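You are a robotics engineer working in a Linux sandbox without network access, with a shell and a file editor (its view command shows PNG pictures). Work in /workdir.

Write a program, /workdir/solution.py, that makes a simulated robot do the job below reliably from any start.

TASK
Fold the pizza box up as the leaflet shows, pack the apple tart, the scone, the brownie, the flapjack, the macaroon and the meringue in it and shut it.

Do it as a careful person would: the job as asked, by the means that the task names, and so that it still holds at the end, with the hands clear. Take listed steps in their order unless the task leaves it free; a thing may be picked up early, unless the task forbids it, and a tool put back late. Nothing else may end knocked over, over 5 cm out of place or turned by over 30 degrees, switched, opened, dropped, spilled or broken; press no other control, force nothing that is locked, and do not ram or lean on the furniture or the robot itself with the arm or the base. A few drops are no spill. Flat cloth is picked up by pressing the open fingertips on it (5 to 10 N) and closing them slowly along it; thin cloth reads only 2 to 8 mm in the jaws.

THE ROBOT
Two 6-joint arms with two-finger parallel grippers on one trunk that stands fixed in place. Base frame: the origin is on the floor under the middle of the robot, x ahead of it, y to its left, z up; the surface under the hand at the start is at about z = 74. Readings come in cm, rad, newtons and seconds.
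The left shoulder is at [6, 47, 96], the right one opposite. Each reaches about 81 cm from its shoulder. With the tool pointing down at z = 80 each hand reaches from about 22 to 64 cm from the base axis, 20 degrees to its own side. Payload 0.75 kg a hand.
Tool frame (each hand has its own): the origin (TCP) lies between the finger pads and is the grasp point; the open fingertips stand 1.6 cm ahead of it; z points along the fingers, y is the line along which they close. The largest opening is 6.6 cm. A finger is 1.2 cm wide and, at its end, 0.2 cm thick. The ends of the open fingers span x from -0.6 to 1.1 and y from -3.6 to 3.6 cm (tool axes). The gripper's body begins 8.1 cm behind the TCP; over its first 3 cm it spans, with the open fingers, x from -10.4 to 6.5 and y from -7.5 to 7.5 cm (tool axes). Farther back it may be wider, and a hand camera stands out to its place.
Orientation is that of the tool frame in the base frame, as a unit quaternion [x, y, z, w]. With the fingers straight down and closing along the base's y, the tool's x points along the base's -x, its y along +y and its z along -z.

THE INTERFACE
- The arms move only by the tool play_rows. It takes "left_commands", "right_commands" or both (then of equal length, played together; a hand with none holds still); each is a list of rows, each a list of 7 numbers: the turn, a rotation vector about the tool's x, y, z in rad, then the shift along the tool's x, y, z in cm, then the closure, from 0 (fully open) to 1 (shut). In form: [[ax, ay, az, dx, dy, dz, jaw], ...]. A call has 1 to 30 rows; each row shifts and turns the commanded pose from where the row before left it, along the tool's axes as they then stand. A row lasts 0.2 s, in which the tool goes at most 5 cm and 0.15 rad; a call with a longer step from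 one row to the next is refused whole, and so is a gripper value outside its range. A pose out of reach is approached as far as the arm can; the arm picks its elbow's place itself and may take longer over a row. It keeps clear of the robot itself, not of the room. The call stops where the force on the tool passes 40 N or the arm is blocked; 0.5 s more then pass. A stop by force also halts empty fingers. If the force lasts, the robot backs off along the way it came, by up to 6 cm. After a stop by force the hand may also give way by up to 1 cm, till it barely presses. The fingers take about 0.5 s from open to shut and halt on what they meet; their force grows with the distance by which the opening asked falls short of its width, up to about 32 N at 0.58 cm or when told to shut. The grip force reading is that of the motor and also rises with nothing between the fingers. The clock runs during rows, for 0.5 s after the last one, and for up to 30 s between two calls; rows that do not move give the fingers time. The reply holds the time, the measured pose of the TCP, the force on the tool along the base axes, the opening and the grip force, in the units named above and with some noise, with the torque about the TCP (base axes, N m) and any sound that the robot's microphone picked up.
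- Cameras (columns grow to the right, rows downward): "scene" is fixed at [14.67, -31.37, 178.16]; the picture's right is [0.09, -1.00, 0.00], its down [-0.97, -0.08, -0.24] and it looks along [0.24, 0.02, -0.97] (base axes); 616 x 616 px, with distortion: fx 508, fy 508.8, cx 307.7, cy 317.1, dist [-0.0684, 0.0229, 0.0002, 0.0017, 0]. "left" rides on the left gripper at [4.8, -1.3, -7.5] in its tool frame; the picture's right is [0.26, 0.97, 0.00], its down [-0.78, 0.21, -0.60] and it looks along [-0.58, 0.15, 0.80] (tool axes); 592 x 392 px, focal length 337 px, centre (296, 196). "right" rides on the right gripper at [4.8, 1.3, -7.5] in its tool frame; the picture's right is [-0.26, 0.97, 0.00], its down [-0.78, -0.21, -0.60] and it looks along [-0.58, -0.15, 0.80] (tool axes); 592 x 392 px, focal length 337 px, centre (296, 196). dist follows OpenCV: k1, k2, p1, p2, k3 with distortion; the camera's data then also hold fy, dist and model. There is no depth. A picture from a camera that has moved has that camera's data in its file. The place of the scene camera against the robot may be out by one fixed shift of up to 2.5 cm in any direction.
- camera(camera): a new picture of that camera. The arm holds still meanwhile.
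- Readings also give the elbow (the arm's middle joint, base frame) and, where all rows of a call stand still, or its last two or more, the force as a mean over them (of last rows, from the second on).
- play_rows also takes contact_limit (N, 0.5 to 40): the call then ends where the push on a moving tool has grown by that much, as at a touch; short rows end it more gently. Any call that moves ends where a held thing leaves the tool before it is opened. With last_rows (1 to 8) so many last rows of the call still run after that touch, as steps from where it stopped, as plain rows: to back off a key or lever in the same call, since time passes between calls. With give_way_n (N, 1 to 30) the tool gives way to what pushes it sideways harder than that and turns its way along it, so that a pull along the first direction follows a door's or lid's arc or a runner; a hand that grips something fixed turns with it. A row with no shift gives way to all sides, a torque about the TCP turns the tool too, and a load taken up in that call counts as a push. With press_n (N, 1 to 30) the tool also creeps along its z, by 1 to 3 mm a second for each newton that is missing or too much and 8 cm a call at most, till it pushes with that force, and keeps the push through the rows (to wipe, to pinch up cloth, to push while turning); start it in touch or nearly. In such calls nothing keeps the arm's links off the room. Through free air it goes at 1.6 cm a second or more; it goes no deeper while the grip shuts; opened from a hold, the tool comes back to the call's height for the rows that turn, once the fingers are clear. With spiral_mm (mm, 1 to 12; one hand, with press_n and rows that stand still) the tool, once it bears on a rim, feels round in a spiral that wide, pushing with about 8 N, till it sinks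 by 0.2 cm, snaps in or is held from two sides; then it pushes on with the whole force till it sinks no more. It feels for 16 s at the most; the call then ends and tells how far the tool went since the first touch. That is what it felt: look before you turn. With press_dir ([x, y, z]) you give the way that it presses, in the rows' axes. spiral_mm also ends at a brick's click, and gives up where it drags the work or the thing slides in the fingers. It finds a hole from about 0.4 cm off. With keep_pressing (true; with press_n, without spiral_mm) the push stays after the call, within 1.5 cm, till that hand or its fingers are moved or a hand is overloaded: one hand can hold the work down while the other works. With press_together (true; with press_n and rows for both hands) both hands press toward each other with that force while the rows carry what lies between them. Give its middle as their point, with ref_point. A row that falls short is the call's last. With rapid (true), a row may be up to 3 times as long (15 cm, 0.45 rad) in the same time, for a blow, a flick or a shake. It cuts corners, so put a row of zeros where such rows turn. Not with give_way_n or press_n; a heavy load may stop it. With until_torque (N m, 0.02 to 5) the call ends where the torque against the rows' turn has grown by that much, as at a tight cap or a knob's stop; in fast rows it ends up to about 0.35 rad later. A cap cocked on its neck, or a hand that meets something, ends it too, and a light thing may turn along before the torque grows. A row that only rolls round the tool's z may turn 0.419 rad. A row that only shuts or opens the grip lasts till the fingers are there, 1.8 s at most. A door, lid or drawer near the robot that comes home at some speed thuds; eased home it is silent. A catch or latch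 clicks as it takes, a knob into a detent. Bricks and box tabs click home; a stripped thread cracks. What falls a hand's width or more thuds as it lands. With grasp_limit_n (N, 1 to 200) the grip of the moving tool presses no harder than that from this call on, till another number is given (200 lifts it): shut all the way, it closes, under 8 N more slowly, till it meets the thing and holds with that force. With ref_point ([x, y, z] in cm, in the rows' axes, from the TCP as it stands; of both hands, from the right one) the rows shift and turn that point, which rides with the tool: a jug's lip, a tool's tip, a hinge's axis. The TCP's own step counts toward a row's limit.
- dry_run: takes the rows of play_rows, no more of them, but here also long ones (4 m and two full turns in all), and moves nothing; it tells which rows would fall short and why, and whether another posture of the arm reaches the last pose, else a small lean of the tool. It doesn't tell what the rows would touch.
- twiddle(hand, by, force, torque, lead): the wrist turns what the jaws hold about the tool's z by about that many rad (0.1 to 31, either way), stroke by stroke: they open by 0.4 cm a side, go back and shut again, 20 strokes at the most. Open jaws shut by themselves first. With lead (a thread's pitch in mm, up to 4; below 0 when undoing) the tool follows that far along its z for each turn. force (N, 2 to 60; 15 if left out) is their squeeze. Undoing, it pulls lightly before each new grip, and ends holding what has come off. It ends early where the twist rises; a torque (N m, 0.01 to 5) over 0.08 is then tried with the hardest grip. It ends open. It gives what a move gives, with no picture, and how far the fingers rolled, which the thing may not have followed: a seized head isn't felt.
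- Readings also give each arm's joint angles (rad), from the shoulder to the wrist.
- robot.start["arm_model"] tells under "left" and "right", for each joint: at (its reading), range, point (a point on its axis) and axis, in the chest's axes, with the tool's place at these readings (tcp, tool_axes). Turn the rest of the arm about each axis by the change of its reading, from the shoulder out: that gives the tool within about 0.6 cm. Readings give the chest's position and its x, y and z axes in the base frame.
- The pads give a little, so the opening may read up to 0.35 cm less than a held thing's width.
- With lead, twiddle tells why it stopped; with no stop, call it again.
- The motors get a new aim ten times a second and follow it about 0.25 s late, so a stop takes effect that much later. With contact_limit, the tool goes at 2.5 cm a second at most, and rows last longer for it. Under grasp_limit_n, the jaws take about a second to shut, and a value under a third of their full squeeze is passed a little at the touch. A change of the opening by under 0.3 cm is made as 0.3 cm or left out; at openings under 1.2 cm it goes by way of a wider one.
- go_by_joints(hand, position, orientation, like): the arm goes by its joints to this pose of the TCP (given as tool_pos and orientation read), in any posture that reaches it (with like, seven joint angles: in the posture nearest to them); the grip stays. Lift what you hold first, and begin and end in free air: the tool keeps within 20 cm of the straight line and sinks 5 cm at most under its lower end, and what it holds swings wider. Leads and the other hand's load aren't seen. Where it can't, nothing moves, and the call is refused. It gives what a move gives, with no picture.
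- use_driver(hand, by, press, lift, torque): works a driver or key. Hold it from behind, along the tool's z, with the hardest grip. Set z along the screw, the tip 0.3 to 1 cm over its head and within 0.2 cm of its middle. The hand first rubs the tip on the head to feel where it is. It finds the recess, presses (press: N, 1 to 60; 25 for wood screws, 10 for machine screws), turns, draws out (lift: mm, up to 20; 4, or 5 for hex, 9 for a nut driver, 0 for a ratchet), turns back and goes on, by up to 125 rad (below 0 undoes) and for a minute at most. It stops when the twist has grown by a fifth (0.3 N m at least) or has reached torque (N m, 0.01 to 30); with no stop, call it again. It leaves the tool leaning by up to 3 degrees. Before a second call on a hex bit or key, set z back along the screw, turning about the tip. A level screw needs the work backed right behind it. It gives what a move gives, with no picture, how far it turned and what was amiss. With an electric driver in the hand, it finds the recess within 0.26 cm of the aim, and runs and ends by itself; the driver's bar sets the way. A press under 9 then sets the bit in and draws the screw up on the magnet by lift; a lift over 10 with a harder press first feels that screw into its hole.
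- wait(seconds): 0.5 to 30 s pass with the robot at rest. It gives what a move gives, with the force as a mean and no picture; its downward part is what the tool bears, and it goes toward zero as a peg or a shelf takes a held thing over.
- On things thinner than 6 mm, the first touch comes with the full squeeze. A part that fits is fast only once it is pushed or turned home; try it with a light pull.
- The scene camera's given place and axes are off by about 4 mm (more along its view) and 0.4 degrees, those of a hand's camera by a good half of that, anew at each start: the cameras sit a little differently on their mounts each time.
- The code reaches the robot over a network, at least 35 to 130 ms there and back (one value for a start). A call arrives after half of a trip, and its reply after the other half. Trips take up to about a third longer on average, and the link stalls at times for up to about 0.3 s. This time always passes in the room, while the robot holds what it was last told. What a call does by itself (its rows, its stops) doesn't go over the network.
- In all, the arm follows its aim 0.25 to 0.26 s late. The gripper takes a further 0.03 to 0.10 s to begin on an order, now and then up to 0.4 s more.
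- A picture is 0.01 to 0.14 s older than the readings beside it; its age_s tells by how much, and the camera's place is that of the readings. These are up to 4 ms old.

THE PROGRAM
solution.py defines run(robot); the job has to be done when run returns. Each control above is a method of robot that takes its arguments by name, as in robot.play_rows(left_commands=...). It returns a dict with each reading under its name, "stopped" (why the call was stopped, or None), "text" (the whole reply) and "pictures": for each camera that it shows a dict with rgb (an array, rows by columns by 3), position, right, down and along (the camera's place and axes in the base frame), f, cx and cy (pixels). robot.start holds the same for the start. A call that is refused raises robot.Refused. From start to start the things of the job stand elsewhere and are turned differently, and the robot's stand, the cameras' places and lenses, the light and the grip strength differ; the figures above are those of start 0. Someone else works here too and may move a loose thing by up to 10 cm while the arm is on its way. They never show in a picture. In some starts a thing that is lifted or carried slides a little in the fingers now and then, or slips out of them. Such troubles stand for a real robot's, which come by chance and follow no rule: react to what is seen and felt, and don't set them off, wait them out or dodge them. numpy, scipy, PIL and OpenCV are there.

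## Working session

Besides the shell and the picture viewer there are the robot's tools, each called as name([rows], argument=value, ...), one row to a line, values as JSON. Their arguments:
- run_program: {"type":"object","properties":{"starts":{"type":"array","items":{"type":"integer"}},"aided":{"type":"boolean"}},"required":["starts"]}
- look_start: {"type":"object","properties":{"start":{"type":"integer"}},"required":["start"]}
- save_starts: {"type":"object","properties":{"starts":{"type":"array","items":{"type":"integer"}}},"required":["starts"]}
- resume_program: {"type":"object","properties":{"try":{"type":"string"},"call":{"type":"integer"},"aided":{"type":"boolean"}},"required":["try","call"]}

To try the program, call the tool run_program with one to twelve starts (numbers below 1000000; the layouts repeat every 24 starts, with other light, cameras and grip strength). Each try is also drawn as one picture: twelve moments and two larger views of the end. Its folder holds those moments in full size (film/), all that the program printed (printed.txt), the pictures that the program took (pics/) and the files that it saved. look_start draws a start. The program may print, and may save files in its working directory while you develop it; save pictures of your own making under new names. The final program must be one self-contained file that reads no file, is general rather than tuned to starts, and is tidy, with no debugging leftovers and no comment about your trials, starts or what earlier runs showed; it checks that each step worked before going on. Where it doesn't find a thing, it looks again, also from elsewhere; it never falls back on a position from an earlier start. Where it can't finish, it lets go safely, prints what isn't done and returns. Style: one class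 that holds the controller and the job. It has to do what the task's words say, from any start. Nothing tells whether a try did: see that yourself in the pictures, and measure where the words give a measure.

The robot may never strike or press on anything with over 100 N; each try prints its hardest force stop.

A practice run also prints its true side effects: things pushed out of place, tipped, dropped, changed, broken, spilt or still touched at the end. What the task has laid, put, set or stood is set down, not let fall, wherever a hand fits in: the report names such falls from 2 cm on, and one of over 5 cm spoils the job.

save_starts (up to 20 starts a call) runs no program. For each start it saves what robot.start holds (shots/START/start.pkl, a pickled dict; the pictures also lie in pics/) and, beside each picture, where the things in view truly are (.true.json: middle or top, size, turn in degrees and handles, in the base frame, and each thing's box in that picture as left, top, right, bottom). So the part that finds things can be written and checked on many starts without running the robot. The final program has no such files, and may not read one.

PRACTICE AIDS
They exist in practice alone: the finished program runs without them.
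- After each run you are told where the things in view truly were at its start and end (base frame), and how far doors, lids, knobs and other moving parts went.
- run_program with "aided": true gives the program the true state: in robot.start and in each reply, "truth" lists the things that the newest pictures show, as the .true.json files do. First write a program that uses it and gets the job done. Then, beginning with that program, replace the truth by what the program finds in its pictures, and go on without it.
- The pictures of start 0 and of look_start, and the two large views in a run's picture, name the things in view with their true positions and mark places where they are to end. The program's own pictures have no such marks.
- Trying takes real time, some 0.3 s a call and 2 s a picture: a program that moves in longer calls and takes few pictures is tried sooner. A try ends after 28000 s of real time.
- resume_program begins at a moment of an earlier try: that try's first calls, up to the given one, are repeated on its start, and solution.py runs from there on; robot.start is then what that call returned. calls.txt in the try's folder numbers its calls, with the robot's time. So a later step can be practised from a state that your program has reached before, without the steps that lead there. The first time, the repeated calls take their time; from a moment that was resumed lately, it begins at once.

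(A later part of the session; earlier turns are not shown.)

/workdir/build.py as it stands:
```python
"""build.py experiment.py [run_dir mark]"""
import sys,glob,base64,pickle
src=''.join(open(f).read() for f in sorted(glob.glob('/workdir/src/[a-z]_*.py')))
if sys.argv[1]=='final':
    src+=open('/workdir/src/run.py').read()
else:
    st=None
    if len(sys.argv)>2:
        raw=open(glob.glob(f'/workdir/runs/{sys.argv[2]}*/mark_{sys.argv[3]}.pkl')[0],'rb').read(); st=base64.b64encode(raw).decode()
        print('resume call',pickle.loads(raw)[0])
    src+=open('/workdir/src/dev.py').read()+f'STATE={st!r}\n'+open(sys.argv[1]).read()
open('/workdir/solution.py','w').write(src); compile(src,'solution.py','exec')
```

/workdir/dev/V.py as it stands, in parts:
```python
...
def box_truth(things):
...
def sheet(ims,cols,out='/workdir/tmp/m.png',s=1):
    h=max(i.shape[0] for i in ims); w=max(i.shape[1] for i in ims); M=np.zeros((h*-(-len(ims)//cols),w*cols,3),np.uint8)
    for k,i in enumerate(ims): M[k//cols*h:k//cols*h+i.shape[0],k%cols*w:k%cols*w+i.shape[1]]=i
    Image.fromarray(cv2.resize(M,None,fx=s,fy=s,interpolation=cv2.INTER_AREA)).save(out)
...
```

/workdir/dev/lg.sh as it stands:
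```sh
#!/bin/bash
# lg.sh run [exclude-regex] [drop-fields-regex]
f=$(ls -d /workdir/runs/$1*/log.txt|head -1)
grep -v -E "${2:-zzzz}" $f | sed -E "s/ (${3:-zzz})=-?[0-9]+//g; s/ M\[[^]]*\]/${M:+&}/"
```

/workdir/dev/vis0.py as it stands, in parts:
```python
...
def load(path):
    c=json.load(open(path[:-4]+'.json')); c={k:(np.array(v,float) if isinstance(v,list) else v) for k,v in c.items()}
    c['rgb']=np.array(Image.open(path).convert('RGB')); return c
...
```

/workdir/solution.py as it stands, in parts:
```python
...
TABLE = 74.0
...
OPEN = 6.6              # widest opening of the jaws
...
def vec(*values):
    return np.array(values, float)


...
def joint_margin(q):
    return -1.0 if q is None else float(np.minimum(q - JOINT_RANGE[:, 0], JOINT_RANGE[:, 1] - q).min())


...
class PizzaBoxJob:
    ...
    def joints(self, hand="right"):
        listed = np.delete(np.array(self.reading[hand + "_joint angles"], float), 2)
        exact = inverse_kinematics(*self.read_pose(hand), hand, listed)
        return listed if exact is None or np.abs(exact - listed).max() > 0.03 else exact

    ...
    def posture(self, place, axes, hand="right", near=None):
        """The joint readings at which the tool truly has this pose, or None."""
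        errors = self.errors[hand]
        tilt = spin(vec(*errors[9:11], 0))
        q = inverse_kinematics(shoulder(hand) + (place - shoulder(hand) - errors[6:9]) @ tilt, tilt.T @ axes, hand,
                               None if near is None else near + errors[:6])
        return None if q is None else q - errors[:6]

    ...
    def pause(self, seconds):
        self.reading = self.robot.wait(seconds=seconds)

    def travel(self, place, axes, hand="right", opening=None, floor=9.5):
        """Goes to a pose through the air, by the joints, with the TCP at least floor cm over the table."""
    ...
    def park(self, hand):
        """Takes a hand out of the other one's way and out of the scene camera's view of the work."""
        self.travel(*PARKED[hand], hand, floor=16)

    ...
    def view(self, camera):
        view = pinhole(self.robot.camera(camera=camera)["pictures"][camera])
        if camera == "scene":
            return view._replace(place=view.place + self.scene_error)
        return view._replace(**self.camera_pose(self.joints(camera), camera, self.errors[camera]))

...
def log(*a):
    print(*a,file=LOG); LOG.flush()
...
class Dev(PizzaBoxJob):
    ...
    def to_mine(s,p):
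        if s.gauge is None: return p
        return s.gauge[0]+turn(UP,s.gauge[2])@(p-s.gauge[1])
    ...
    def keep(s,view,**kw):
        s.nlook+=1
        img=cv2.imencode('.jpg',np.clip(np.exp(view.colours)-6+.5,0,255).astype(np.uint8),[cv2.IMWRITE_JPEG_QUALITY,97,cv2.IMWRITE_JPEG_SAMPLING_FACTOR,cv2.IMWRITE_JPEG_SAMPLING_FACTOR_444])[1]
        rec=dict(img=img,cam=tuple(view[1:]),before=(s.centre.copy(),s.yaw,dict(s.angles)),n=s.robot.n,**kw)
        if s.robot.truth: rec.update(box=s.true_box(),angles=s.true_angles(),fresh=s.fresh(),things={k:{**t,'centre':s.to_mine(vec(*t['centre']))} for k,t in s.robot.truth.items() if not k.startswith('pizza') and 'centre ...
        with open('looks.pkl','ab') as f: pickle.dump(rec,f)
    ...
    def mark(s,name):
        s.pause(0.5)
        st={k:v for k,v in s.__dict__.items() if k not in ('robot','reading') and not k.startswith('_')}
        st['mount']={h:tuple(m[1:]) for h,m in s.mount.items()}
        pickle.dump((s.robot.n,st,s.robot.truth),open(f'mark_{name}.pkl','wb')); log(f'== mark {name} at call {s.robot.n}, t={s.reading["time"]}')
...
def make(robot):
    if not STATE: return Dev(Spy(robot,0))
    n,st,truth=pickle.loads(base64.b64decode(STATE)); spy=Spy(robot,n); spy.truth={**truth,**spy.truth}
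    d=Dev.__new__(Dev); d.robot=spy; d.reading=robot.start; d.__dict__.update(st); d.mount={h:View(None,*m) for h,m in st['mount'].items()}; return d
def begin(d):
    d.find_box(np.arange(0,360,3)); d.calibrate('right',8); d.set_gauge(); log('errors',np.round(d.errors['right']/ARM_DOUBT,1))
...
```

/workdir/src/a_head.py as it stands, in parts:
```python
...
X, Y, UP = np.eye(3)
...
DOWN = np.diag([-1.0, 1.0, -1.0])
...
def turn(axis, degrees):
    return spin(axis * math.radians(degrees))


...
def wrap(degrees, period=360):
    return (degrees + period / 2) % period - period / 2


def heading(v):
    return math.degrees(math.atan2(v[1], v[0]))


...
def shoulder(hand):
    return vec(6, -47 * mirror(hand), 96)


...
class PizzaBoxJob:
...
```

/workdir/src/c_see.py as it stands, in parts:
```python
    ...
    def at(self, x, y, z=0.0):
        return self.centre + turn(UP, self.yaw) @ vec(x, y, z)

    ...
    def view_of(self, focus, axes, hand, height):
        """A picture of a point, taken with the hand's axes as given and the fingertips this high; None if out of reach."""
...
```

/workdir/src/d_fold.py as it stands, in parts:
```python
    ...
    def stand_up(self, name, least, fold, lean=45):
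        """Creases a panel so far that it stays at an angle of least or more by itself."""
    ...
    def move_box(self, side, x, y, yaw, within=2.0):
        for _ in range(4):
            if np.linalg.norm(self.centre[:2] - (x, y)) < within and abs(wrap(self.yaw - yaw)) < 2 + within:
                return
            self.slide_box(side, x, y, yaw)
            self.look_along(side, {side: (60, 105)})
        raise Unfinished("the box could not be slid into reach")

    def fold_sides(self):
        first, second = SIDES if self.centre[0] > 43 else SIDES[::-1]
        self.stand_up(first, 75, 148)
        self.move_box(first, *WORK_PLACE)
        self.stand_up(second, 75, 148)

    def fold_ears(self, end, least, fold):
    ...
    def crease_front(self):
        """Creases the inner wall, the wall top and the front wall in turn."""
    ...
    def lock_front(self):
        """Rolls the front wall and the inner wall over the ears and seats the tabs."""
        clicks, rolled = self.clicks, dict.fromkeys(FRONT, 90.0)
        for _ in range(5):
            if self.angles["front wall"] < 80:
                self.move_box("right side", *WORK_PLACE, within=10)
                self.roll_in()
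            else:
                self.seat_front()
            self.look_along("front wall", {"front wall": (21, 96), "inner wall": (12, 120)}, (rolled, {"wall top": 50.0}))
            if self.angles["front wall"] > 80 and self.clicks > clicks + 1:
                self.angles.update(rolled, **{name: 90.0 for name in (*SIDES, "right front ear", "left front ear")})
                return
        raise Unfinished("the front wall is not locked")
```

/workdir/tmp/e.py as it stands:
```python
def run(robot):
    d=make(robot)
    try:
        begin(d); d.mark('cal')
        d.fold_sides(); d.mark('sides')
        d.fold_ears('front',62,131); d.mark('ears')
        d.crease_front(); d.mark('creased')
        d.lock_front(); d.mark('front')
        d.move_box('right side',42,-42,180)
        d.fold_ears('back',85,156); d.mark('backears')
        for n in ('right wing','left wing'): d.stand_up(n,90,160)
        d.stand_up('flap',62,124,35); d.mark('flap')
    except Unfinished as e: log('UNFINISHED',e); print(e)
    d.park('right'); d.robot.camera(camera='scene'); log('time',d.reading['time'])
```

```bash
cd /workdir; ls shots | tr '\n' ' '; ls shots/1 shots/1/pics; cat dev/vis0.py; python3 -c "
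import json
d=json.load(open('shots/1/pics/000_scene.true.json')); 
for t in (d if isinstance(d,list) else d['things']):
    if not t['name'].startswith('pizza'): print(t)
"
```

```text
0 1 10 11 12 13 14 15 16 17 18 19 2 20 21 22 23 3 4 5 6 7 8 9 shots/1:
pics
start.pkl

shots/1/pics:
000_left.json
000_left.png
000_left.true.json
000_right.json
000_right.png
000_right.true.json
000_scene.json
000_scene.png
000_scene.true.json
import numpy as np, cv2, json
from PIL import Image
def load(path):
    c=json.load(open(path[:-4]+'.json')); c={k:(np.array(v,float) if isinstance(v,list) else v) for k,v in c.items()}
    c['rgb']=np.array(Image.open(path).convert('RGB')); return c
def project(c,P):
    d=np.asarray(P,float)-c['position']
    z=d@c['along']; x=d@c['right']/z; y=d@c['down']/z
    if 'dist' in c:
        k1,k2,p1,p2,k3=c['dist']; r=x*x+y*y; g=1+r*(k1+r*(k2+r*k3))
        x,y=x*g+2*p1*x*y+p2*(r+2*x*x),y*g+p1*(r+2*y*y)+2*p2*x*y
    return np.stack([c['f']*x+c['cx'],c.get('fy',c['f'])*y+c['cy']],-1)
def rect(c,ctr,yaw,xr,yr,s,z=74.3):
    a=np.radians(yaw); ex=np.array([np.cos(a),np.sin(a),0]); ey=np.array([-np.sin(a),np.cos(a),0])
    Y,X=np.meshgrid(np.arange(yr[0],yr[1],1/s),np.arange(xr[0],xr[1],1/s))
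    P=np.array([ctr[0],ctr[1],z])+X[...,None]*ex+Y[...,None]*ey
    uv=project(c,P).astype(np.float32)
    return cv2.remap(c['rgb'],uv[...,0],uv[...,1],cv2.INTER_CUBIC)
{'name': 'apple tart', 'centre': [27.2, -6.0, 74.9], 'size': [4.6, 4.6, 1.8], 'yaw': -94.0, 'tilt': 0, 'foot_top_z': [74.0, 75.8], 'box': [153, 374, 177, 397]}
{'name': 'scone', 'centre': [35.5, -2.9, 75.2], 'size': [4.3, 4.3, 2.5], 'yaw': -19.0, 'tilt': 0, 'foot_top_z': [74.0, 76.5], 'box': [141, 332, 165, 356]}
{'name': 'brownie', 'centre': [44.8, -1.5, 75.0], 'size': [4.0, 4.0, 2.1], 'yaw': -88.0, 'tilt': 0, 'foot_top_z': [74.0, 76.1], 'box': [140, 288, 162, 310]}
{'name': 'flapjack', 'centre': [51.9, -14.7, 74.9], 'size': [5.2, 3.0, 1.9], 'yaw': 0.0, 'tilt': 0, 'foot_top_z': [74.0, 75.9], 'box': [209, 254, 227, 282]}
{'name': 'macaroon', 'centre': [45.9, 5.6, 75.2], 'size': [4.2, 4.2, 2.5], 'yaw': -93.0, 'tilt': 0, 'foot_top_z': [74.0, 76.5], 'box': [115, 283, 129, 304]}
{'name': 'meringue', 'centre': [41.0, -12.7, 75.2], 'size': [4.2, 4.2, 2.5], 'yaw': -76.0, 'tilt': 0, 'foot_top_z': [74.0, 76.5], 'box': [194, 309, 216, 331]}
```

```bash
cd /workdir; cat > tmp/pv.py <<'E'
exec(open('/workdir/dev/V.py').read())
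ims=[]; far=[]
for s in range(24):
    c=load(f'shots/{s}/pics/000_scene.png'); T=json.load(open(f'shots/{s}/pics/000_scene.true.json')); T=T if isinstance(T,list) else T['things']
    ims.append(c['rgb'][190:420,60:260])
    P=[t for t in T if not t['name'].startswith('pizza') and 'centre' in t and t['size'][0]<6]
    far.append((s,len(P),[(round(math.hypot(t['centre'][0]-6,t['centre'][1]+47)),round(math.hypot(t['centre'][0]-6,t['centre'][1]-47))) for t in P if math.hypot(t['centre'][0]-6,t['centre'][1]+47)>64]))
for f in far: print(f)
sheet(ims,8)
E
python3 tmp/pv.py
```

```text
(0, 6, [])
(1, 6, [(66, 57)])
(2, 6, [(66, 61), (74, 67), (66, 79)])
(3, 6, [(65, 57), (69, 62)])
(4, 6, [(69, 57), (75, 63), (67, 71)])
(5, 6, [(65, 57), (66, 76)])
(6, 6, [(71, 65), (67, 69)])
(7, 6, [(73, 68), (67, 63)])
(8, 6, [(69, 71)])
(9, 6, [(69, 59), (65, 64), (72, 68)])
(10, 6, [(65, 51), (71, 59), (76, 70)])
(11, 6, [(65, 57), (71, 68)])
(12, 6, [(66, 67)])
(13, 6, [(64, 54), (67, 62), (75, 69), (68, 72)])
(14, 6, [(67, 60), (65, 73)])
(15, 6, [(69, 75)])
(16, 6, [(68, 60), (76, 66)])
(17, 6, [(66, 61), (73, 64), (65, 74)])
(18, 6, [(65, 66)])
(19, 6, [(68, 64), (64, 73)])
(20, 6, [(69, 67)])
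(21, 6, [(65, 51), (68, 59), (72, 70), (64, 74)])
(22, 6, [(69, 57), (73, 69), (70, 75)])
(23, 6, [(68, 51), (69, 77)])
```

View /workdir/tmp/m.png

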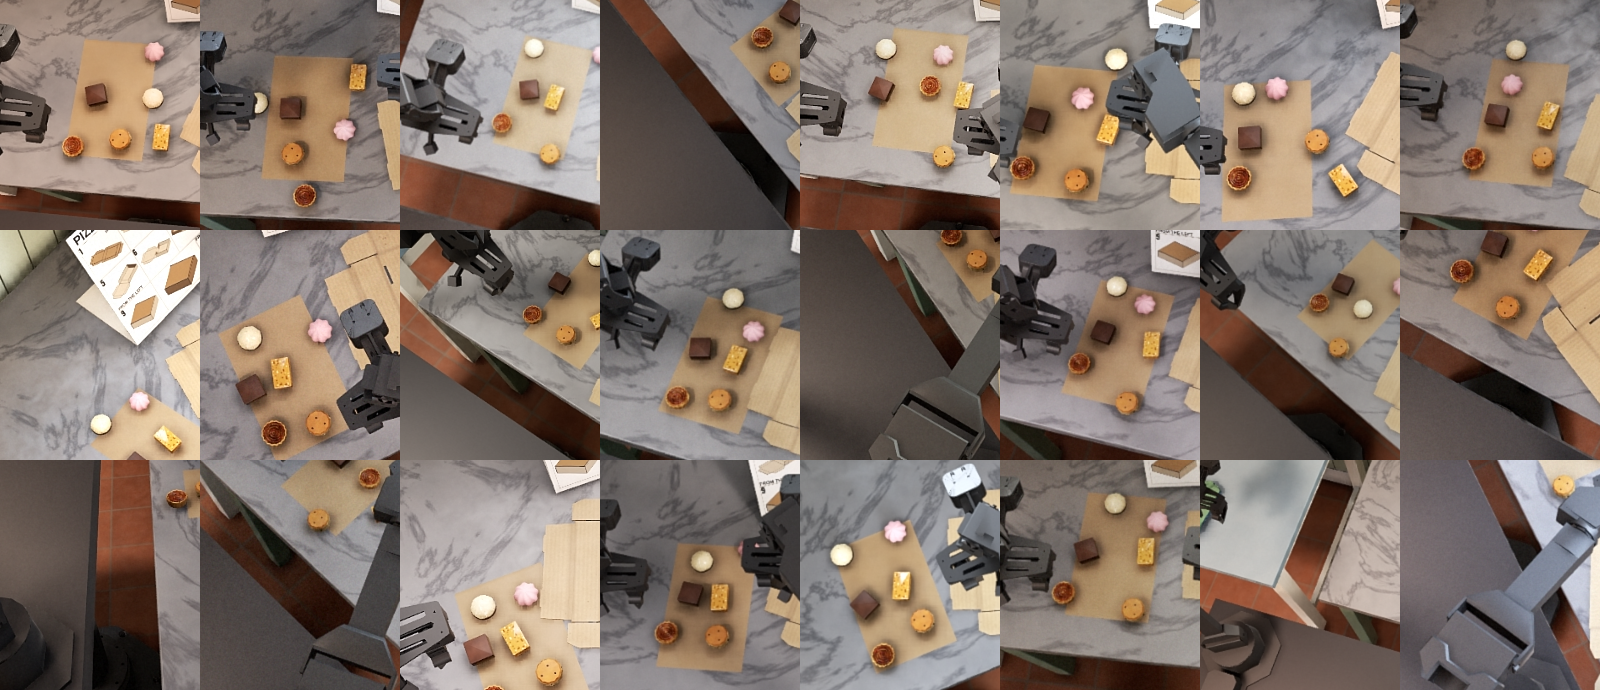

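```bash
cd /workdir; cat > tmp/lc.py <<'E'
exec(open('/workdir/dev/V.py').read())
class R: pass
for s in range(24):
    r=R(); r.start=pickle.load(open(f'shots/{s}/start.pkl','rb')); j=PizzaBoxJob(r)
    T=json.load(open(f'shots/{s}/pics/000_scene.true.json')); T=T if isinstance(T,list) else T['things']
    j.centre,j.yaw=box_truth(T); hand='left'; ok=[]
    j.travel=lambda place,axes,*a,**k: ok.append((place,axes)); j.pause=lambda s:None; j.view=lambda h:1
    foci = ((0, 12), (0, -14), (8, 14), (-8, -12), (8, -12), (-8, 14), (0, 30)); nums=[]
    for number in range(400):
        focus = j.at(*foci[number % len(foci)])
        roll = heading(focus - shoulder(hand)) + wrap(137.5 * number, 250)
        lean = turn(turn(UP, 97 * number) @ X, (0, 25, 12)[number % 3])
        if j.view_of(focus, lean @ turn(UP, roll) @ DOWN, hand, (24, 15, 20, 13)[number % 4]): nums.append(number)
    print(s,j.centre[:2],round(j.yaw%360),len(nums),nums[:10])
E
python3 tmp/lc.py
```

```text
0 [ 38.3  -37.87] 162 3 [169, 214, 358]
1 [ 43.   -40.94] 194 4 [136, 169, 262, 358]
2 [ 44.95 -35.61] 188 4 [136, 169, 262, 358]
3 [ 42.18 -29.11] 185 13 [43, 73, 106, 136, 158, 169, 214, 232, 262, 295]
4 [ 44.14 -36.45] 189 4 [136, 169, 262, 358]
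5 [ 46.57 -36.56] 183 3 [136, 169, 358]
6 [ 42.93 -36.89] 150 0 []
7 [ 36.71 -32.54] 166 9 [43, 106, 136, 158, 169, 214, 262, 347, 358]
8 [ 38.63 -36.44] 154 3 [169, 214, 358]
9 [ 51.53 -33.38] 176 3 [136, 169, 214]
10 [ 42.88 -32.9 ] 189 9 [43, 106, 136, 158, 169, 214, 262, 325, 358]
11 [ 44.35 -28.74] 179 11 [25, 43, 106, 136, 158, 169, 214, 262, 325, 347]
12 [ 39.72 -32.82] 150 5 [151, 158, 169, 214, 358]
13 [ 51.71 -33.09] 176 3 [136, 169, 214]
14 [ 47.84 -35.06] 196 4 [136, 169, 262, 358]
15 [ 41.33 -33.76] 156 5 [151, 158, 169, 214, 358]
16 [ 51.82 -34.28] 176 2 [169, 340]
17 [ 53.4  -38.01] 153 1 [340]
18 [ 47.11 -32.27] 158 4 [151, 158, 169, 214]
19 [ 47.49 -33.26] 167 4 [136, 151, 169, 214]
20 [ 38.41 -37.07] 162 3 [169, 214, 358]
21 [ 51.6  -34.16] 184 2 [136, 169]
22 [ 42.49 -31.87] 163 6 [136, 158, 169, 214, 262, 358]
23 [ 41.73 -35.1 ] 152 3 [151, 169, 214]
```

```bash
cd /workdir; cat > tmp/collect.py <<'E'
NAMES=('apple tart','scone','brownie','flapjack','macaroon','meringue')
def collect(d):
    d.park('right'); d.keep(d.view('scene'),kind='scene')
    P=[d.to_mine(vec(*d.robot.truth[n]['centre'][:2],TABLE)) for n in NAMES]; got=0; hand='left'
    for number in range(400):
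        focus=np.mean(P,0)*0.5+0.5*P[number%6]
        roll = heading(focus - shoulder(hand)) + wrap(137.5 * number, 250)
        lean = turn(turn(UP, 97 * number) @ X, (0, 25, 12)[number % 3])
        v=d.view_of(focus, lean @ turn(UP, roll) @ DOWN, hand, (24, 15, 20, 13)[number % 4])
        if v is None: continue
        d.keep(v,kind='cal',hand=hand,q=d.joints(hand),mount=tuple(d.mount[hand][1:])); got+=1
        if got==7: break
    d.park('left'); hand='right'
    for p in sorted(P,key=lambda p:p[0]):
        for tilt in range(0,46,3):
            axes=turn(UP,heading(p-shoulder(hand)))@turn(Y,-tilt)@DOWN; place=p+2*UP
            q=d.posture(place,axes,hand)
            if joint_margin(q)>0.1 and q[2]>0.42:
                d.travel(place-8*axes[:,2],axes,hand,opening=OPEN,floor=8); d.pause(0.5); d.keep(d.view(hand),kind='pre',hand=hand,focus=p); break
    d.travel(vec(36,-30,100),DOWN)
E
cat tmp/collect.py > tmp/e.py; cat >> tmp/e.py <<'E'
def run(robot):
    d=make(robot)
    try:
        begin(d); collect(d); d.mark('cal')
        d.fold_sides(); d.mark('sides')
        d.fold_ears('front',62,131); d.mark('ears')
        d.crease_front(); d.mark('creased')
        d.lock_front(); d.mark('front')
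        d.move_box('right side',42,-42,180)
        d.fold_ears('back',85,156); d.mark('backears')
        for n in ('right wing','left wing'): d.stand_up(n,90,160)
        d.stand_up('flap',62,124,35); d.mark('flap')
    except Unfinished as e: log('UNFINISHED',e); print(e)
    d.park('right'); d.keep(d.view('scene'),kind='scene'); log('time',d.reading['time'])
E
sed -i 's/        for _ in range(5):\(\s*\)$/        for _ in range(5):/' src/d_fold.py; python3 build.py tmp/e.py; sed -i 's/^        for _ in range(5):$/        for _ in range(3):/' solution.py; grep -c "for _ in range(3)" solution.py
```

```text
3
```

run_program(starts=[2,5,16], aided=true)

```text
start 2: the program ran to its end; ended at 953 s after 591 calls; force stops 0; side effects: none; picture: runs/080_start2/film.png
truly, at the start (base frame, cm): pizza box middle [44.9, -35.6, 74.1], turned -172.0 degrees; apple tart middle [40.2, 7.0, 74.9], turned -128.0 degrees; pizza box inside top [45.0, -35.8, 74.3], turned -172.0 degrees; scone middle [36.0, -5.4, 75.2], turned -38.0 degrees; brownie middle [48.9, 3.2, 75.0], turned -70.0 degrees; flapjack middle [48.5, -2.8, 74.9], turned -5.0 degrees; macaroon middle [58.7, 5.1, 75.2], turned -115.0 degrees; meringue middle [60.7, -10.4, 75.2], turned -72.0 degrees; pizza box right side middle [32.9, -37.4, 74.1], turned to 0.0 degrees (shut 90.0, open 0.0); pizza box front wall middle [43.1, -23.1, 74.1], turned to -0.0 degrees (shut 90.0, open 0.0); pizza box left side middle [57.0, -33.8, 74.1], turned to 0.0 degrees (shut 90.0, open 0.0); pizza box back wall middle [46.8, -48.1, 74.1], turned to -0.0 degrees (shut 90.0, open 0.0); pizza box wall top middle [42.7, -20.2, 74.1], turned to -0.0 degrees (shut 90.0, open 0.0); pizza box right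 front ear middle [31.1, -24.7, 74.1], turned to -0.0 degrees (shut 90.0, open 0.0); pizza box inner wall middle [42.3, -17.5, 74.1], turned to 0.0 degrees (shut 90.0, open 0.0); pizza box right back ear middle [34.8, -49.9, 74.1], turned to 0.0 degrees (shut 90.0, open 0.0)
truly, at the end (base frame, cm): pizza box middle [37.3, -47.3, 74.2], turned 179.0 degrees; apple tart middle [40.2, 7.0, 74.9], turned -128.0 degrees; pizza box inside top [37.3, -47.5, 74.3], turned 179.0 degrees; scone middle [36.0, -5.4, 75.2], turned -38.0 degrees; brownie middle [48.9, 3.2, 75.0], turned -70.0 degrees; flapjack middle [48.5, -2.8, 74.9], turned -5.0 degrees; macaroon middle [58.7, 5.1, 75.2], turned -115.0 degrees; meringue middle [60.7, -10.4, 75.2], turned -72.0 degrees; pizza box right lid wing middle [25.9, -72.4, 74.2], turned to 0.0 degrees (shut 90.0, open 0.0); pizza box right back ear middle [27.0, -59.8, 76.6], turned to -2.5 degrees (shut 90.0, open 0.0); pizza box lid middle [37.1, -72.2, 74.1], turned to 0.0 degrees (shut 90.0, open 0.0); pizza box lid flap middle [37.0, -83.8, 74.2], turned to 0.0 degrees (shut 90.0, open 0.0); pizza box back wall middle [37.2, -60.0, 74.2], turned to 0.0 degrees (shut 90.0, open 0.0); pizza box left lid wing middle [48.3, -72.6, 74.2], turned to 0.1 degrees (shut 90.0, open 0.0); pizza box left back ear middle [47.3, -60.0, 76.6], turned to 0.1 degrees (shut 90.0, open 0.0); pizza box right side middle [27.3, -47.2, 76.6], turned to 80.5 degrees (shut 90.0, open 0.0)
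truly, parts that move: pizza box right side turns from 90 (shut) to 0 (open) degrees: 0 at the start, 0 to 143.5 on the way, 80.5 at the end; pizza box front wall turns from 90 (shut) to 0 (open) degrees: -0 at the start, -4.3 to 0.7 on the way, -0.1 at the end; pizza box left side turns from 90 (shut) to 0 (open) degrees: 0 at the start, 0 to 139.8 on the way, 80.8 at the end; pizza box back wall turns from 90 (shut) to 0 (open) degrees: -0 at the start, -0.1 to 0.2 on the way, 0 at the end; pizza box wall top turns from 90 (shut) to 0 (open) degrees: -0 at the start, -2.5 to 63.1 on the way, 7.3 at the end; pizza box right front ear turns from 90 (shut) to 0 (open) degrees: -0 at the start, -16 to 128 on the way, 70.3 at the end; pizza box inner wall turns from 90 (shut) to 0 (open) degrees: 0 at the start, 0 to 67 on the way, 11.9 at the end; pizza box right back ear turns from 90 (shut) to 0 (open) degrees: 0 at the start, -16.4 to 0 on the way, -2.5 at the end
the front wall could not be raised

start 5: the program ran to its end; ended at 868 s after 566 calls; force stops 4, the hardest at 46 N; side effects: none; picture: runs/080_start5/film.png
truly, at the start (base frame, cm): pizza box middle [46.6, -36.6, 74.1], turned -177.0 degrees; apple tart middle [35.1, 6.3, 74.9], turned -94.0 degrees; pizza box inside top [46.6, -36.7, 74.3], turned -177.0 degrees; scone middle [33.6, -4.1, 75.2], turned -60.0 degrees; brownie middle [44.7, 5.3, 75.0], turned -99.0 degrees; flapjack middle [44.0, -8.6, 74.9], turned -11.0 degrees; macaroon middle [58.8, -7.7, 75.2], turned -88.0 degrees; meringue middle [50.1, -2.5, 75.2], turned -104.0 degrees; pizza box right front ear middle [33.9, -24.4, 74.1], turned to -0.0 degrees (shut 90.0, open 0.0); pizza box front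 wall middle [46.0, -23.9, 74.1], turned to -0.0 degrees (shut 90.0, open 0.0); pizza box wall top middle [45.9, -21.1, 74.1], turned to -0.0 degrees (shut 90.0, open 0.0); pizza box inner wall middle [45.7, -18.3, 74.1], turned to 0.0 degrees (shut 90.0, open 0.0); pizza box right side middle [34.4, -37.1, 74.1], turned to 0.0 degrees (shut 90.0, open 0.0); pizza box left front ear middle [58.1, -23.3, 74.1], turned to -0.0 degrees (shut 90.0, open 0.0); pizza box right back ear middle [35.0, -49.7, 74.1], turned to 0.0 degrees (shut 90.0, open 0.0); pizza box left side middle [58.7, -36.0, 74.1], turned to 0.0 degrees (shut 90.0, open 0.0)
truly, at the end (base frame, cm): pizza box middle [38.3, -51.0, 74.2], turned -180.0 degrees; apple tart middle [35.1, 6.3, 74.9], turned -94.0 degrees; pizza box inside top [38.3, -51.2, 74.3], turned -180.0 degrees; scone middle [33.6, -4.1, 75.2], turned -60.0 degrees; brownie middle [44.7, 5.3, 75.0], turned -99.0 degrees; flapjack middle [44.0, -8.6, 74.9], turned -11.0 degrees; macaroon middle [58.8, -7.7, 75.2], turned -88.0 degrees; meringue middle [50.1, -2.5, 75.2], turned -104.0 degrees; pizza box right lid wing middle [27.3, -76.3, 74.2], turned to 0.2 degrees (shut 90.0, open 0.0); pizza box right back ear middle [28.2, -63.7, 76.6], turned to -0.9 degrees (shut 90.0, open 0.0); pizza box lid middle [38.5, -75.8, 74.1], turned to 0.0 degrees (shut 90.0, open 0.0); pizza box lid flap middle [38.5, -87.5, 74.2], turned to 0.0 degrees (shut 90.0, open 0.0); pizza box back wall middle [38.4, -63.7, 74.1], turned to -0.0 degrees (shut 90.0, open 0.0); pizza box right side middle [28.1, -51.1, 76.6], turned to 78.6 degrees (shut 90.0, open 0.0); pizza box left back ear middle [48.6, -63.6, 76.6], turned to -1.2 degrees (shut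 90.0, open 0.0); pizza box left lid wing middle [49.6, -76.1, 74.2], turned to 0.1 degrees (shut 90.0, open 0.0)
truly, parts that move: pizza box right front ear turns from 90 (shut) to 0 (open) degrees: -0 at the start, -3.6 to 139.1 on the way, 79.5 at the end; pizza box front wall turns from 90 (shut) to 0 (open) degrees: -0 at the start, -0.1 to 88 on the way, 49.8 at the end; pizza box wall top turns from 90 (shut) to 0 (open) degrees: -0 at the start, -0 to 94 on the way, 53.9 at the end; pizza box inner wall turns from 90 (shut) to 0 (open) degrees: 0 at the start, 0 to 73.3 on the way, 40.1 at the end; pizza box right side turns from 90 (shut) to 0 (open) degrees: 0 at the start, 0 to 136.3 on the way, 78.6 at the end; pizza box left front ear turns from 90 (shut) to 0 (open) degrees: -0 at the start, -2.4 to 139.3 on the way, 79.7 at the end; pizza box right back ear turns from 90 (shut) to 0 (open) degrees: 0 at the start, -3.6 to 0.1 on the way, -0.9 at the end; pizza box left side turns from 90 (shut) to 0 (open) degrees: 0 at the start, 0 to 135.1 on the way, 77.3 at the end
the front wall is not locked

start 16: the program ran to its end; ended at 802 s after 520 calls; force stops 0; side effects: none; picture: runs/080_start16/film.png
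truly, at the start (base frame, cm): pizza box middle [51.8, -34.3, 74.1], turned 176.0 degrees; apple tart middle [33.5, -2.8, 74.9], turned -94.0 degrees; pizza box inside top [51.8, -34.4, 74.3], turned 176.0 degrees; scone middle [39.8, -0.9, 75.2], turned -86.0 degrees; brownie middle [48.9, 5.7, 75.0], turned -76.0 degrees; flapjack middle [48.2, -2.0, 74.9], turned -3.0 degrees; macaroon middle [59.1, 7.7, 75.2], turned -111.0 degrees; meringue middle [54.9, -8.5, 75.2], turned -60.0 degrees; pizza box right front ear middle [40.7, -20.6, 74.1], turned to -0.0 degrees (shut 90.0, open 0.0); pizza box right side middle [39.7, -33.4, 74.1], turned to 0.0 degrees (shut 90.0, open 0.0); pizza box wall top middle [53.0, -18.8, 74.1], turned to -0.0 degrees (shut 90.0, open 0.0); pizza box inner wall middle [53.2, -16.0, 74.1], turned to 0.0 degrees (shut 90.0, open 0.0); pizza box front wall middle [52.8, -21.6, 74.1], turned to -0.0 degrees (shut 90.0, open 0.0); pizza box right back ear middle [38.8, -45.9, 74.1], turned to 0.0 degrees (shut 90.0, open 0.0)
truly, at the end (base frame, cm): pizza box middle [39.5, -49.1, 74.2], turned 175.0 degrees; apple tart middle [33.5, -2.8, 74.9], turned -94.0 degrees; pizza box inside top [39.5, -49.3, 74.3], turned 175.0 degrees; scone middle [39.8, -0.9, 75.2], turned -86.0 degrees; brownie middle [48.9, 5.7, 75.0], turned -76.0 degrees; flapjack middle [48.2, -2.0, 74.9], turned -3.0 degrees; macaroon middle [59.1, 7.7, 75.2], turned -111.0 degrees; meringue middle [54.9, -8.5, 75.2], turned -60.0 degrees; pizza box right lid wing middle [26.3, -73.3, 74.2], turned to 0.0 degrees (shut 90.0, open 0.0); pizza box right back ear middle [28.3, -60.9, 76.6], turned to -1.1 degrees (shut 90.0, open 0.0); pizza box lid middle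 [37.4, -73.9, 74.1], turned to 0.0 degrees (shut 90.0, open 0.0); pizza box lid flap middle [36.4, -85.5, 74.2], turned to 0.0 degrees (shut 90.0, open 0.0); pizza box back wall middle [38.5, -61.8, 74.2], turned to -0.0 degrees (shut 90.0, open 0.0); pizza box left lid wing middle [48.5, -75.2, 74.2], turned to 0.1 degrees (shut 90.0, open 0.0); pizza box right side middle [29.5, -48.3, 76.6], turned to 79.5 degrees (shut 90.0, open 0.0); pizza box left back ear middle [48.5, -62.6, 76.6], turned to -0.4 degrees (shut 90.0, open 0.0)
truly, parts that move: pizza box right front ear turns from 90 (shut) to 0 (open) degrees: -0 at the start, -13.7 to 128.2 on the way, 70.5 at the end; pizza box right side turns from 90 (shut) to 0 (open) degrees: 0 at the start, 0 to 141.1 on the way, 79.5 at the end; pizza box wall top turns from 90 (shut) to 0 (open) degrees: -0 at the start, -1.8 to 59.6 on the way, 8.2 at the end; pizza box inner wall turns from 90 (shut) to 0 (open) degrees: 0 at the start, 0 to 71.5 on the way, 11.4 at the end; pizza box front wall turns from 90 (shut) to 0 (open) degrees: -0 at the start, -4.1 to 0.5 on the way, -0.2 at the end; pizza box right back ear turns from 90 (shut) to 0 (open) degrees: 0 at the start, -13.6 to 0 on the way, -1.1 at the end; pizza box right lid wing turns from 90 (shut) to 0 (open) degrees: 0 at the start, 0 to 0 on the way, 0 at the end; pizza box lid flap turns from 90 (shut) to 0 (open) degrees: 0 at the start, 0 to 0 on the way, 0 at the end
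the front wall could not be raised
```

```bash
cd /workdir; dev/lg.sh 080_start2 "level|calibrate|slid" "Rs|Ls|Rfe|Lfe" | awk '/mark ears/{f=1} f' | sed -E 's/ box [-0-9.,]+//' | awk '!/rolled/ || NR%3==0' | head -64 | cut -c1-130
```

```text
== mark ears at call 324, t=512.4
328 LOOK29 q 0.79 err [-0.02  0.01] 0.5 
-- prise inner wall 0.0 t=521
342 pinch b -0.40: op 5.81/20 F[-2 11 30] [-0.1 1.1 0.6][-0.1 -4.7 0.3]
344 rolled 1 held 0: op 5.78/19 F[0 12 29] [-0.1 1.1 0.6][-0.1 -4.7 0.6] Wt=2 Iw=2
347 rolled 7 held 6: op 5.76/19 F[-1 12 27] [-0.1 1.1 0.6][-0.1 -4.6 1.2] Wt=5 Iw=6
350 rolled 17 held 16: op 5.71/16 F[-4 10 28] [-0.1 1.1 0.6][-0.1 -4.3 2.2] Wt=11 Iw=12
353 rolled 33 held 32: op 5.47/7 F[0 9 18] [-0. 1.1 0.7][-0. -3.6 3.6] Wt=15 Iw=26
356 rolled 48 held 47: op 5.26/4 F[0 8 17] [-0. 1.1 0.7][-0. -2.5 4.5] Wt=15 Iw=43
359 off: op 6.60/0 F[0 0 -4] [0.2 1.3 4.1][0.2 -5.2 4.7] Wt=2 Iw=17
363 LOOK30 q 0.83 err [0.06 0.01] 0.1 Iw=18/17
-- prise inner wall 18.4 t=575
374 pinch b -0.59: op 5.59/9 F[0 8 25] [-0. 1.3 0.6][0. -4.3 0.4] Wt=2 Iw=17
376 rolled 8 held 27: op 5.50/6 F[-2 7 21] [-0.1 1.3 0.6][-0. -4.1 1.3] Wt=6 Iw=25
379 rolled 26 held 50: op 4.90/6 F[0 7 14] [-0.1 1. 0.7][-0. -3.5 2.7] Wt=12 Iw=40
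384 off: op 6.60/0 F[0 0 -2] [0.2 0.2 5.7][0.3 -6.4 6.2] Iw=23
388 LOOK31 q 0.78 err [-0. -0.] 0.6 Iw=23/23
-- prise inner wall 23.1 t=618
399 pinch b -0.50: op 5.57/9 F[-1 7 22] [-0.1 1.5 0.6][0. -4.1 0.4] Wt=2 Iw=23
402 rolled 15 held 67: op 4.01/0 F[-1 3 18] [-0.1 1.5 0.6][-0.1 -2.4 1.7] Wt=16 Iw=52
406 off: op 6.58/0 F[1 -1 -3] [0.3 1.4 6. ][0.2 -5.2 6.6] Wt=4 Iw=31
410 LOOK32 q 0.83 err [0.03 0.02] 0.4 Iw=37/31
-- crease_wall_top 18 t=656
415 down inset 1.7: op 6.53/0 F[1 3 16] [0. 1.8 0.6][0. -4.8 0.6] Wt=4 Iw=31
419 pinched, given 0.00: op 2.57/13 F[0 6 28] [0. 1.8 0.6][0. -0.8 0.4] Wt=14 Iw=65
420 lift 2: op 2.50/16 F[1 8 37] [-0. 1.8 0.6][-0. -0.7 0.5] Wt=20 Iw=66
421 lift 4: op 2.42/16 F[0 8 30] [-0. 1.8 0.6][0. -0.6 0.6] Wt=28 Iw=62
422 lift 7: op 2.38/16 F[-1 7 30] [-0. 1.8 0.6][-0. -0.6 0.7] Wt=36 Iw=57
423 lift 9: op 2.33/16 F[-1 7 30] [-0. 1.8 0.6][-0. -0.5 0.7] Wt=45 Iw=52
424 lift 11: op 2.26/13 F[-1 7 30] [-0. 1.8 0.6][-0. -0.4 0.8] Wt=52 Iw=48
425 lift 13: op 2.21/12 F[0 8 29] [-0. 1.8 0.6][-0. -0.4 0.9] Wt=57 Iw=46
430 pinched, given 0.22: op 2.35/16 F[-2 5 31] [-0. 1.8 0.6][-0. -0.5 0.4] Wt=40 Iw=44
431 lift 2: op 2.28/13 F[-1 7 32] [-0. 1.8 0.6][-0. -0.5 0.5] Wt=48 Iw=44
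432 lift 4: op 2.26/12 F[0 7 30] [-0. 1.8 0.6][-0. -0.5 0.5] Wt=52 Iw=42
433 lift 7: op 2.23/12 F[-1 7 30] [-0. 1.8 0.6][-0. -0.4 0.6] Wt=54 Iw=42
434 lift 9: op 2.23/12 F[-1 7 30] [-0. 1.8 0.6][-0. -0.4 0.7] Wt=56 Iw=42
435 lift 11: op 2.21/13 F[-1 7 30] [-0. 1.8 0.6][-0. -0.4 0.8] Wt=59 Iw=42
436 lift 13: op 2.18/12 F[0 8 28] [-0. 1.8 0.6][-0. -0.3 0.9] Wt=63 Iw=42
441 pinched, given 0.31: op 2.26/13 F[-3 6 30] [-0.1 1.8 0.6][-0.1 -0.5 0.4] Wt=44 Iw=41
443 off: op 4.51/0 F[1 0 -2] [0.4 2.1 6.5][0.4 -2.4 6.3] Wt=32 Iw=35
447 LOOK33 q 0.81 err [0.02 0.04] 0.3 Iw=23/35
-- prise front wall 0.0 t=716
464 pinch b -0.52: op 4.18/0 F[-1 6 30] [-0. 0.5 0.6][-0. -3.7 0.6] Wt=7 Iw=14
467 off: op 6.60/0 F[0 1 -3] [0.4 1.7 4.7][0.3 -4.9 4.7] Wt=8 Iw=14
471 LOOK34 q 0.40 err [0.07 0.06] 0.5 Fw=-1/-0 Iw=12/14
   CHEAT inner wall 12 -> -23
   CHEAT pose
-- prise front wall 0 t=755
487 pinch b 0.34: op 5.42/7 F[0 11 27] [0.1 -0.2 0.6][0.1 -5.6 0.6] Iw=7
491 off: op 6.58/0 F[0 0 -2] [-0. -0.2 4.8][0.1 -6.8 4.9] Wt=7 Iw=13
495 LOOK35 q 0.38 err [0.01 0.02] 0.7 Fw=0/0 Iw=12/13
   CHEAT inner wall 12 -> -24
   CHEAT pose
-- prise front wall 0.4 t=797
511 pinch b -0.54: op 4.46/0 F[-1 7 31] [-0.1 0.4 0.6][-0.1 -4.1 0.6] Wt=7 Iw=13
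514 off: op 6.60/0 F[1 1 -2] [-0.1 0.7 4.8][-0.1 -5.9 4.8] Wt=7 Iw=13
518 LOOK36 q 0.40 err [0.04 0.03] 0.5 Fw=-0/-0 Iw=12/13
   CHEAT inner wall 12 -> -25
   CHEAT pose
-- prise front wall 0 t=837
536 pinch b -0.49: op 4.32/0 F[0 6 30] [0.1 0.5 0.6][0.1 -3.8 0.6] Wt=7 Iw=12
539 off: op 6.60/0 F[0 0 -3] [0.2 0.9 4.8][0.2 -5.7 4.8] Wt=7 Iw=12
543 LOOK37 q 0.44 err [0.04 0.01] 0.3 Fw=0/-0 Iw=12/12
   CHEAT inner wall 12 -> -25
```

```bash
cd /workdir; dev/lg.sh 080_start5 "level|calibrate|slid|rolled" "zz" | awk '/mark ears/{f=1} f' | sed -E 's/ box [-0-9.,]+//' | head -72 | cut -c1-150
```

```text
== mark ears at call 277, t=451.4
280 LOOK28 q 0.89 err [0.01 0.1 ] 0.3 
-- prise inner wall 0.0 t=454
292 pinch b -0.54: op 5.76/19 F[0 11 27] [-0.1 1. 0.3][-0.1 -4.8 0.1] Rfe=73 Rs=78 Lfe=73 Ls=77
309 off: op 6.58/0 F[1 0 -2] [-0.2 1.1 4. ][-0.1 -5.4 4.6] Rfe=73 Iw=20 Rs=78 Lfe=73 Ls=77
312 LOOK29 q 0.88 err [-0.01  0.16] 0.4 Iw=21/20
-- prise inner wall 20.8 t=497
324 pinch b -0.58: op 5.54/10 F[1 8 21] [-0.1 1.2 0.3][-0. -4.4 0.1] Rfe=73 Iw=20 Rs=78 Lfe=73 Ls=77
334 off: op 6.60/0 F[-1 0 -2] [0.1 0.3 5.5][0.2 -6.3 6.1] Rfe=72 Iw=26 Rs=78 Lfe=73 Ls=77
337 LOOK30 q 0.86 err [0.05 0.07] 0.1 Iw=27/26
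-- prise inner wall 26.6 t=532
349 pinch b -0.34: op 5.65/6 F[0 8 19] [-0. 1.6 0.3][0.1 -4.1 -0. ] Rfe=72 Iw=26 Rs=78 Lfe=73 Ls=77
358 off: op 6.58/0 F[1 0 -2] [0.1 1.6 5.9][0.2 -4.9 6.4] Rfe=72 Iw=33 Rs=78 Lfe=73 Ls=77
361 LOOK31 q 0.88 err [0.02 0.05] 0.1 Iw=34/33
-- crease_wall_top 18 t=566
365 down inset 1.6: op 6.53/0 F[2 4 19] [0.1 1.7 0.3][0.1 -4.8 0.3] Rfe=72 Iw=33 Rs=78 Lfe=73 Ls=77
369 pinched, given 0.00: op 2.57/15 F[0 7 26] [0.1 1.8 0.3][0.1 -0.8 0.1] Rfe=72 Wt=10 Iw=73 Rs=78 Lfe=73 Ls=77
370 lift 2: op 2.53/17 F[1 8 38] [0.1 1.8 0.3][0.1 -0.8 0.2] Rfe=72 Wt=15 Iw=73 Rs=78 Lfe=73 Ls=77
371 lift 4: op 2.49/16 F[0 8 30] [0.1 1.8 0.3][0.1 -0.7 0.3] Rfe=72 Wt=22 Iw=70 Rs=78 Lfe=73 Ls=77
372 lift 7: op 2.44/16 F[-1 7 30] [0.1 1.8 0.3][0.1 -0.7 0.4] Rfe=72 Wt=29 Iw=65 Rs=78 Lfe=73 Ls=77
373 lift 9: op 2.38/15 F[0 7 30] [0.1 1.8 0.3][0.1 -0.6 0.5] Rfe=72 Wt=38 Iw=59 Rs=78 Lfe=73 Ls=77
374 lift 11: op 2.31/16 F[0 8 27] [0.1 1.7 0.3][0.1 -0.6 0.5] Rfe=72 Wt=46 Iw=55 Rs=78 Lfe=73 Ls=77
375 lift 13: op 2.24/13 F[-2 7 31] [0.1 1.7 0.3][0.1 -0.5 0.6] Rfe=72 Wt=55 Iw=53 Rs=78 Lfe=73 Ls=77
380 pinched, given 0.15: op 2.42/13 F[-2 6 34] [0.1 1.7 0.3][0.1 -0.7 0.1] Rfe=72 Wt=35 Iw=49 Rs=78 Lfe=73 Ls=77
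381 lift 2: op 2.31/19 F[-1 7 34] [0.1 1.7 0.3][0.1 -0.6 0.2] Rfe=72 Wt=44 Iw=49 Rs=78 Lfe=73 Ls=77
382 lift 4: op 2.27/12 F[0 8 28] [0.1 1.7 0.3][0.1 -0.5 0.3] Rfe=72 Wt=50 Iw=47 Rs=78 Lfe=73 Ls=77
383 lift 7: op 2.29/11 F[-1 7 30] [0.1 1.8 0.3][0.1 -0.5 0.3] Rfe=72 Wt=51 Iw=47 Rs=78 Lfe=73 Ls=77
384 lift 9: op 2.27/12 F[0 8 28] [0.1 1.7 0.3][0.1 -0.5 0.4] Rfe=72 Wt=53 Iw=47 Rs=78 Lfe=73 Ls=77
385 lift 11: op 2.27/12 F[1 8 26] [0.1 1.8 0.3][0.1 -0.5 0.5] Rfe=72 Wt=55 Iw=47 Rs=78 Lfe=73 Ls=77
386 lift 13: op 2.22/12 F[0 7 29] [0.1 1.8 0.3][0.1 -0.4 0.6] Rfe=72 Wt=59 Iw=47 Rs=78 Lfe=73 Ls=77
391 pinched, given 0.19: op 2.38/12 F[1 7 30] [0.1 1.8 0.3][0.1 -0.6 0.1] Rfe=72 Wt=39 Iw=46 Rs=78 Lfe=73 Ls=77
393 off: op 4.49/0 F[0 0 -2] [0.4 2.1 6. ][0.4 -2.4 5.9] Rfe=72 Wt=30 Iw=40 Rs=78 Lfe=73 Ls=77
396 LOOK32 q 0.83 err [0.04 0.05] 0.1 Iw=56/40
-- crease_wall_top 20 t=618
401 down inset 1.8: op 6.53/0 F[1 3 16] [0.1 1.8 0.3][0.2 -4.8 0.3] Rfe=72 Wt=30 Iw=40 Rs=78 Lfe=73 Ls=77
405 pinched, given 0.00: op 2.40/16 F[1 6 28] [0.1 1.8 0.3][0.2 -0.6 0.1] Rfe=72 Wt=41 Iw=47 Rs=78 Lfe=73 Ls=77
406 lift 2: op 2.31/20 F[1 8 36] [0.1 1.8 0.3][0.1 -0.5 0.2] Rfe=72 Wt=49 Iw=47 Rs=78 Lfe=73 Ls=77
407 lift 4: op 2.20/19 F[0 7 30] [0.1 1.8 0.3][0.2 -0.4 0.3] Rfe=72 Wt=60 Iw=44 Rs=78 Lfe=73 Ls=77
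408 lift 7: op 2.09/18 F[-1 6 28] [0.1 1.8 0.3][0.1 -0.3 0.4] Rfe=72 Wt=74 Iw=41 Rs=78 Lfe=73 Ls=77
409 lift 9: op 2.09/12 F[1 7 30] [0.1 1.8 0.3][0.1 -0.3 0.4] Rfe=72 Wt=76 Iw=40 Rs=78 Lfe=73 Ls=77
410 lift 11: op 2.05/12 F[-1 8 32] [0.1 1.8 0.3][0.1 -0.3 0.5] Rfe=72 Wt=80 Iw=40 Rs=78 Lfe=73 Ls=77
411 lift 13: op 2.02/11 F[-3 6 32] [0.1 1.8 0.3][0.1 -0.2 0.6] Rfe=72 Wt=82 Iw=40 Rs=78 Lfe=73 Ls=77
416 pinched, given 0.16: op 2.24/10 F[-1 6 30] [0.1 1.8 0.3][0.1 -0.5 0.1] Rfe=72 Wt=56 Iw=40 Rs=78 Lfe=73 Ls=77
417 lift 2: op 1.76/16 F[-1 7 33] [0.1 1.6 0.3][0.1 -0.2 0.2] Rfe=72 Wt=83 Iw=30 Rs=78 Lfe=73 Ls=77
422 pinched, given 0.20: op 2.20/5 F[-3 5 34] [0.1 1.6 0.3][0.1 -0.6 0.1] Rfe=72 Wt=48 Iw=36 Rs=78 Lfe=73 Ls=77
424 off: op 4.47/0 F[0 -1 -2] [0.1 1.9 6.8][0. -2.6 6.7] Rfe=72 Wt=45 Iw=36 Rs=78 Lfe=73 Ls=77
427 LOOK33 q 0.80 err [0.02 0.05] 0.1 Iw=68/36
-- crease_wall_top 22 t=664
432 down inset 1.8: op 6.53/0 F[1 3 21] [0.4 2. 0.3][0.4 -4.5 0.2] Rfe=72 Wt=45 Iw=36 Rs=78 Lfe=73 Ls=77
436 pinched, given 0.00: op 2.44/12 F[-1 5 26] [0.4 2. 0.3][0.4 -0.4 0.1] Rfe=72 Wt=58 Iw=38 Rs=78 Lfe=73 Ls=77
437 lift 2: op 1.94/17 F[2 8 31] [0.4 1.8 0.3][0.4 -0.1 0.2] Rfe=72 Wt=84 Iw=31 Rs=78 Lfe=73 Ls=77
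438 lift 4: op 1.94/13 F[-1 8 32] [0.3 1.8 0.3][0.3 -0.1 0.2] Rfe=72 Wt=85 Iw=31 Rs=78 Lfe=73 Ls=77
439 lift 7: op 1.94/13 F[-1 7 31] [0.4 1.8 0.3][0.4 -0.1 0.3] Rfe=72 Wt=87 Iw=31 Rs=78 Lfe=73 Ls=77
440 lift 9: op 1.94/12 F[0 7 29] [0.4 1.8 0.3][0.4 -0.1 0.4] Rfe=72 Wt=90 Iw=31 Rs=78 Lfe=73 Ls=77
441 lift 11: op 1.91/12 F[-1 8 30] [0.3 1.8 0.3][0.3 -0.1 0.5] Rfe=72 Wt=92 Iw=31 Rs=78 Lfe=73 Ls=77
442 lift 13: op 1.91/12 F[0 8 26] [0.4 1.8 0.3][0.4 -0.1 0.6] Rfe=72 Wt=93 Iw=31 Rs=78 Lfe=73 Ls=77
447 pinched, given 0.15: op 2.29/5 F[-2 6 35] [0.3 1.8 0.3][0.3 -0.5 0.1] Rfe=72 Wt=53 Iw=39 Rs=78 Lfe=73 Ls=77
448 lift 2: op 1.94/19 F[-1 7 34] [0.3 1.8 0.3][0.3 -0.1 0.2] Rfe=72 Wt=85 Iw=29 Rs=78 Lfe=73 Ls=77
449 lift 4: op 1.94/14 F[0 7 30] [0.4 1.8 0.3][0.4 -0.1 0.3] Rfe=72 Wt=86 Iw=30 Rs=78 Lfe=73 Ls=77
450 lift 7: op 1.94/13 F[1 8 26] [0.4 1.8 0.3][0.4 -0.1 0.3] Rfe=72 Wt=88 Iw=30 Rs=78 Lfe=73 Ls=77
451 lift 9: op 1.94/13 F[-1 6 31] [0.4 1.8 0.3][0.3 -0.1 0.4] Rfe=72 Wt=90 Iw=30 Rs=78 Lfe=73 Ls=77
452 lift 11: op 1.91/13 F[-1 8 30] [0.4 1.8 0.3][0.3 -0.1 0.5] Rfe=72 Wt=92 Iw=30 Rs=78 Lfe=73 Ls=77
453 lift 13: op 1.91/12 F[0 8 26] [0.4 1.8 0.3][0.4 -0.1 0.5] Rfe=72 Wt=94 Iw=30 Rs=78 Lfe=73 Ls=77
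458 pinched, given 0.26: op 2.18/9 F[-3 5 35] [0.4 1.8 0.2][0.3 -0.4 0. ] Rfe=72 Wt=62 Iw=34 Rs=78 Lfe=73 Ls=77
460 off: op 4.51/0 F[0 0 -3] [0.3 2. 6.8][0.2 -2.5 6.6] Rfe=72 Wt=53 Iw=34 Rs=78 Lfe=73 Ls=77
463 LOOK34 q 0.87 err [0.09 0.11] -0.2 Iw=44/34
-- prise front wall 0.0 t=717
477 pinch b -0.14: op 5.41/18 F[1 10 27] [-0.3 0.3 0.3][-0.3 -5.1 0.1] Rfe=72 Wt=86 Iw=35 Rs=78 Lfe=73 Ls=77
494 off: op 6.60/0 F[1 0 -3] [-0.7 -0. 4.6][-0.7 -6.6 5.3] Rfe=73 Fw=19 Wt=54 Iw=40 Rs=77 Lfe=73 Ls=76
497 LOOK35 q 0.81 err [0.03 0.14] -0.1 Fw=23/19 Iw=43/40
-- prise front wall 23.3 t=763
509 pinch b -0.46: op 5.30/10 F[-1 6 23] [-0.4 0.8 0.3][-0.4 -4.5 0.2] Rfe=73 Fw=22 Wt=60 Iw=40 Rs=77 Lfe=73 Ls=76
```

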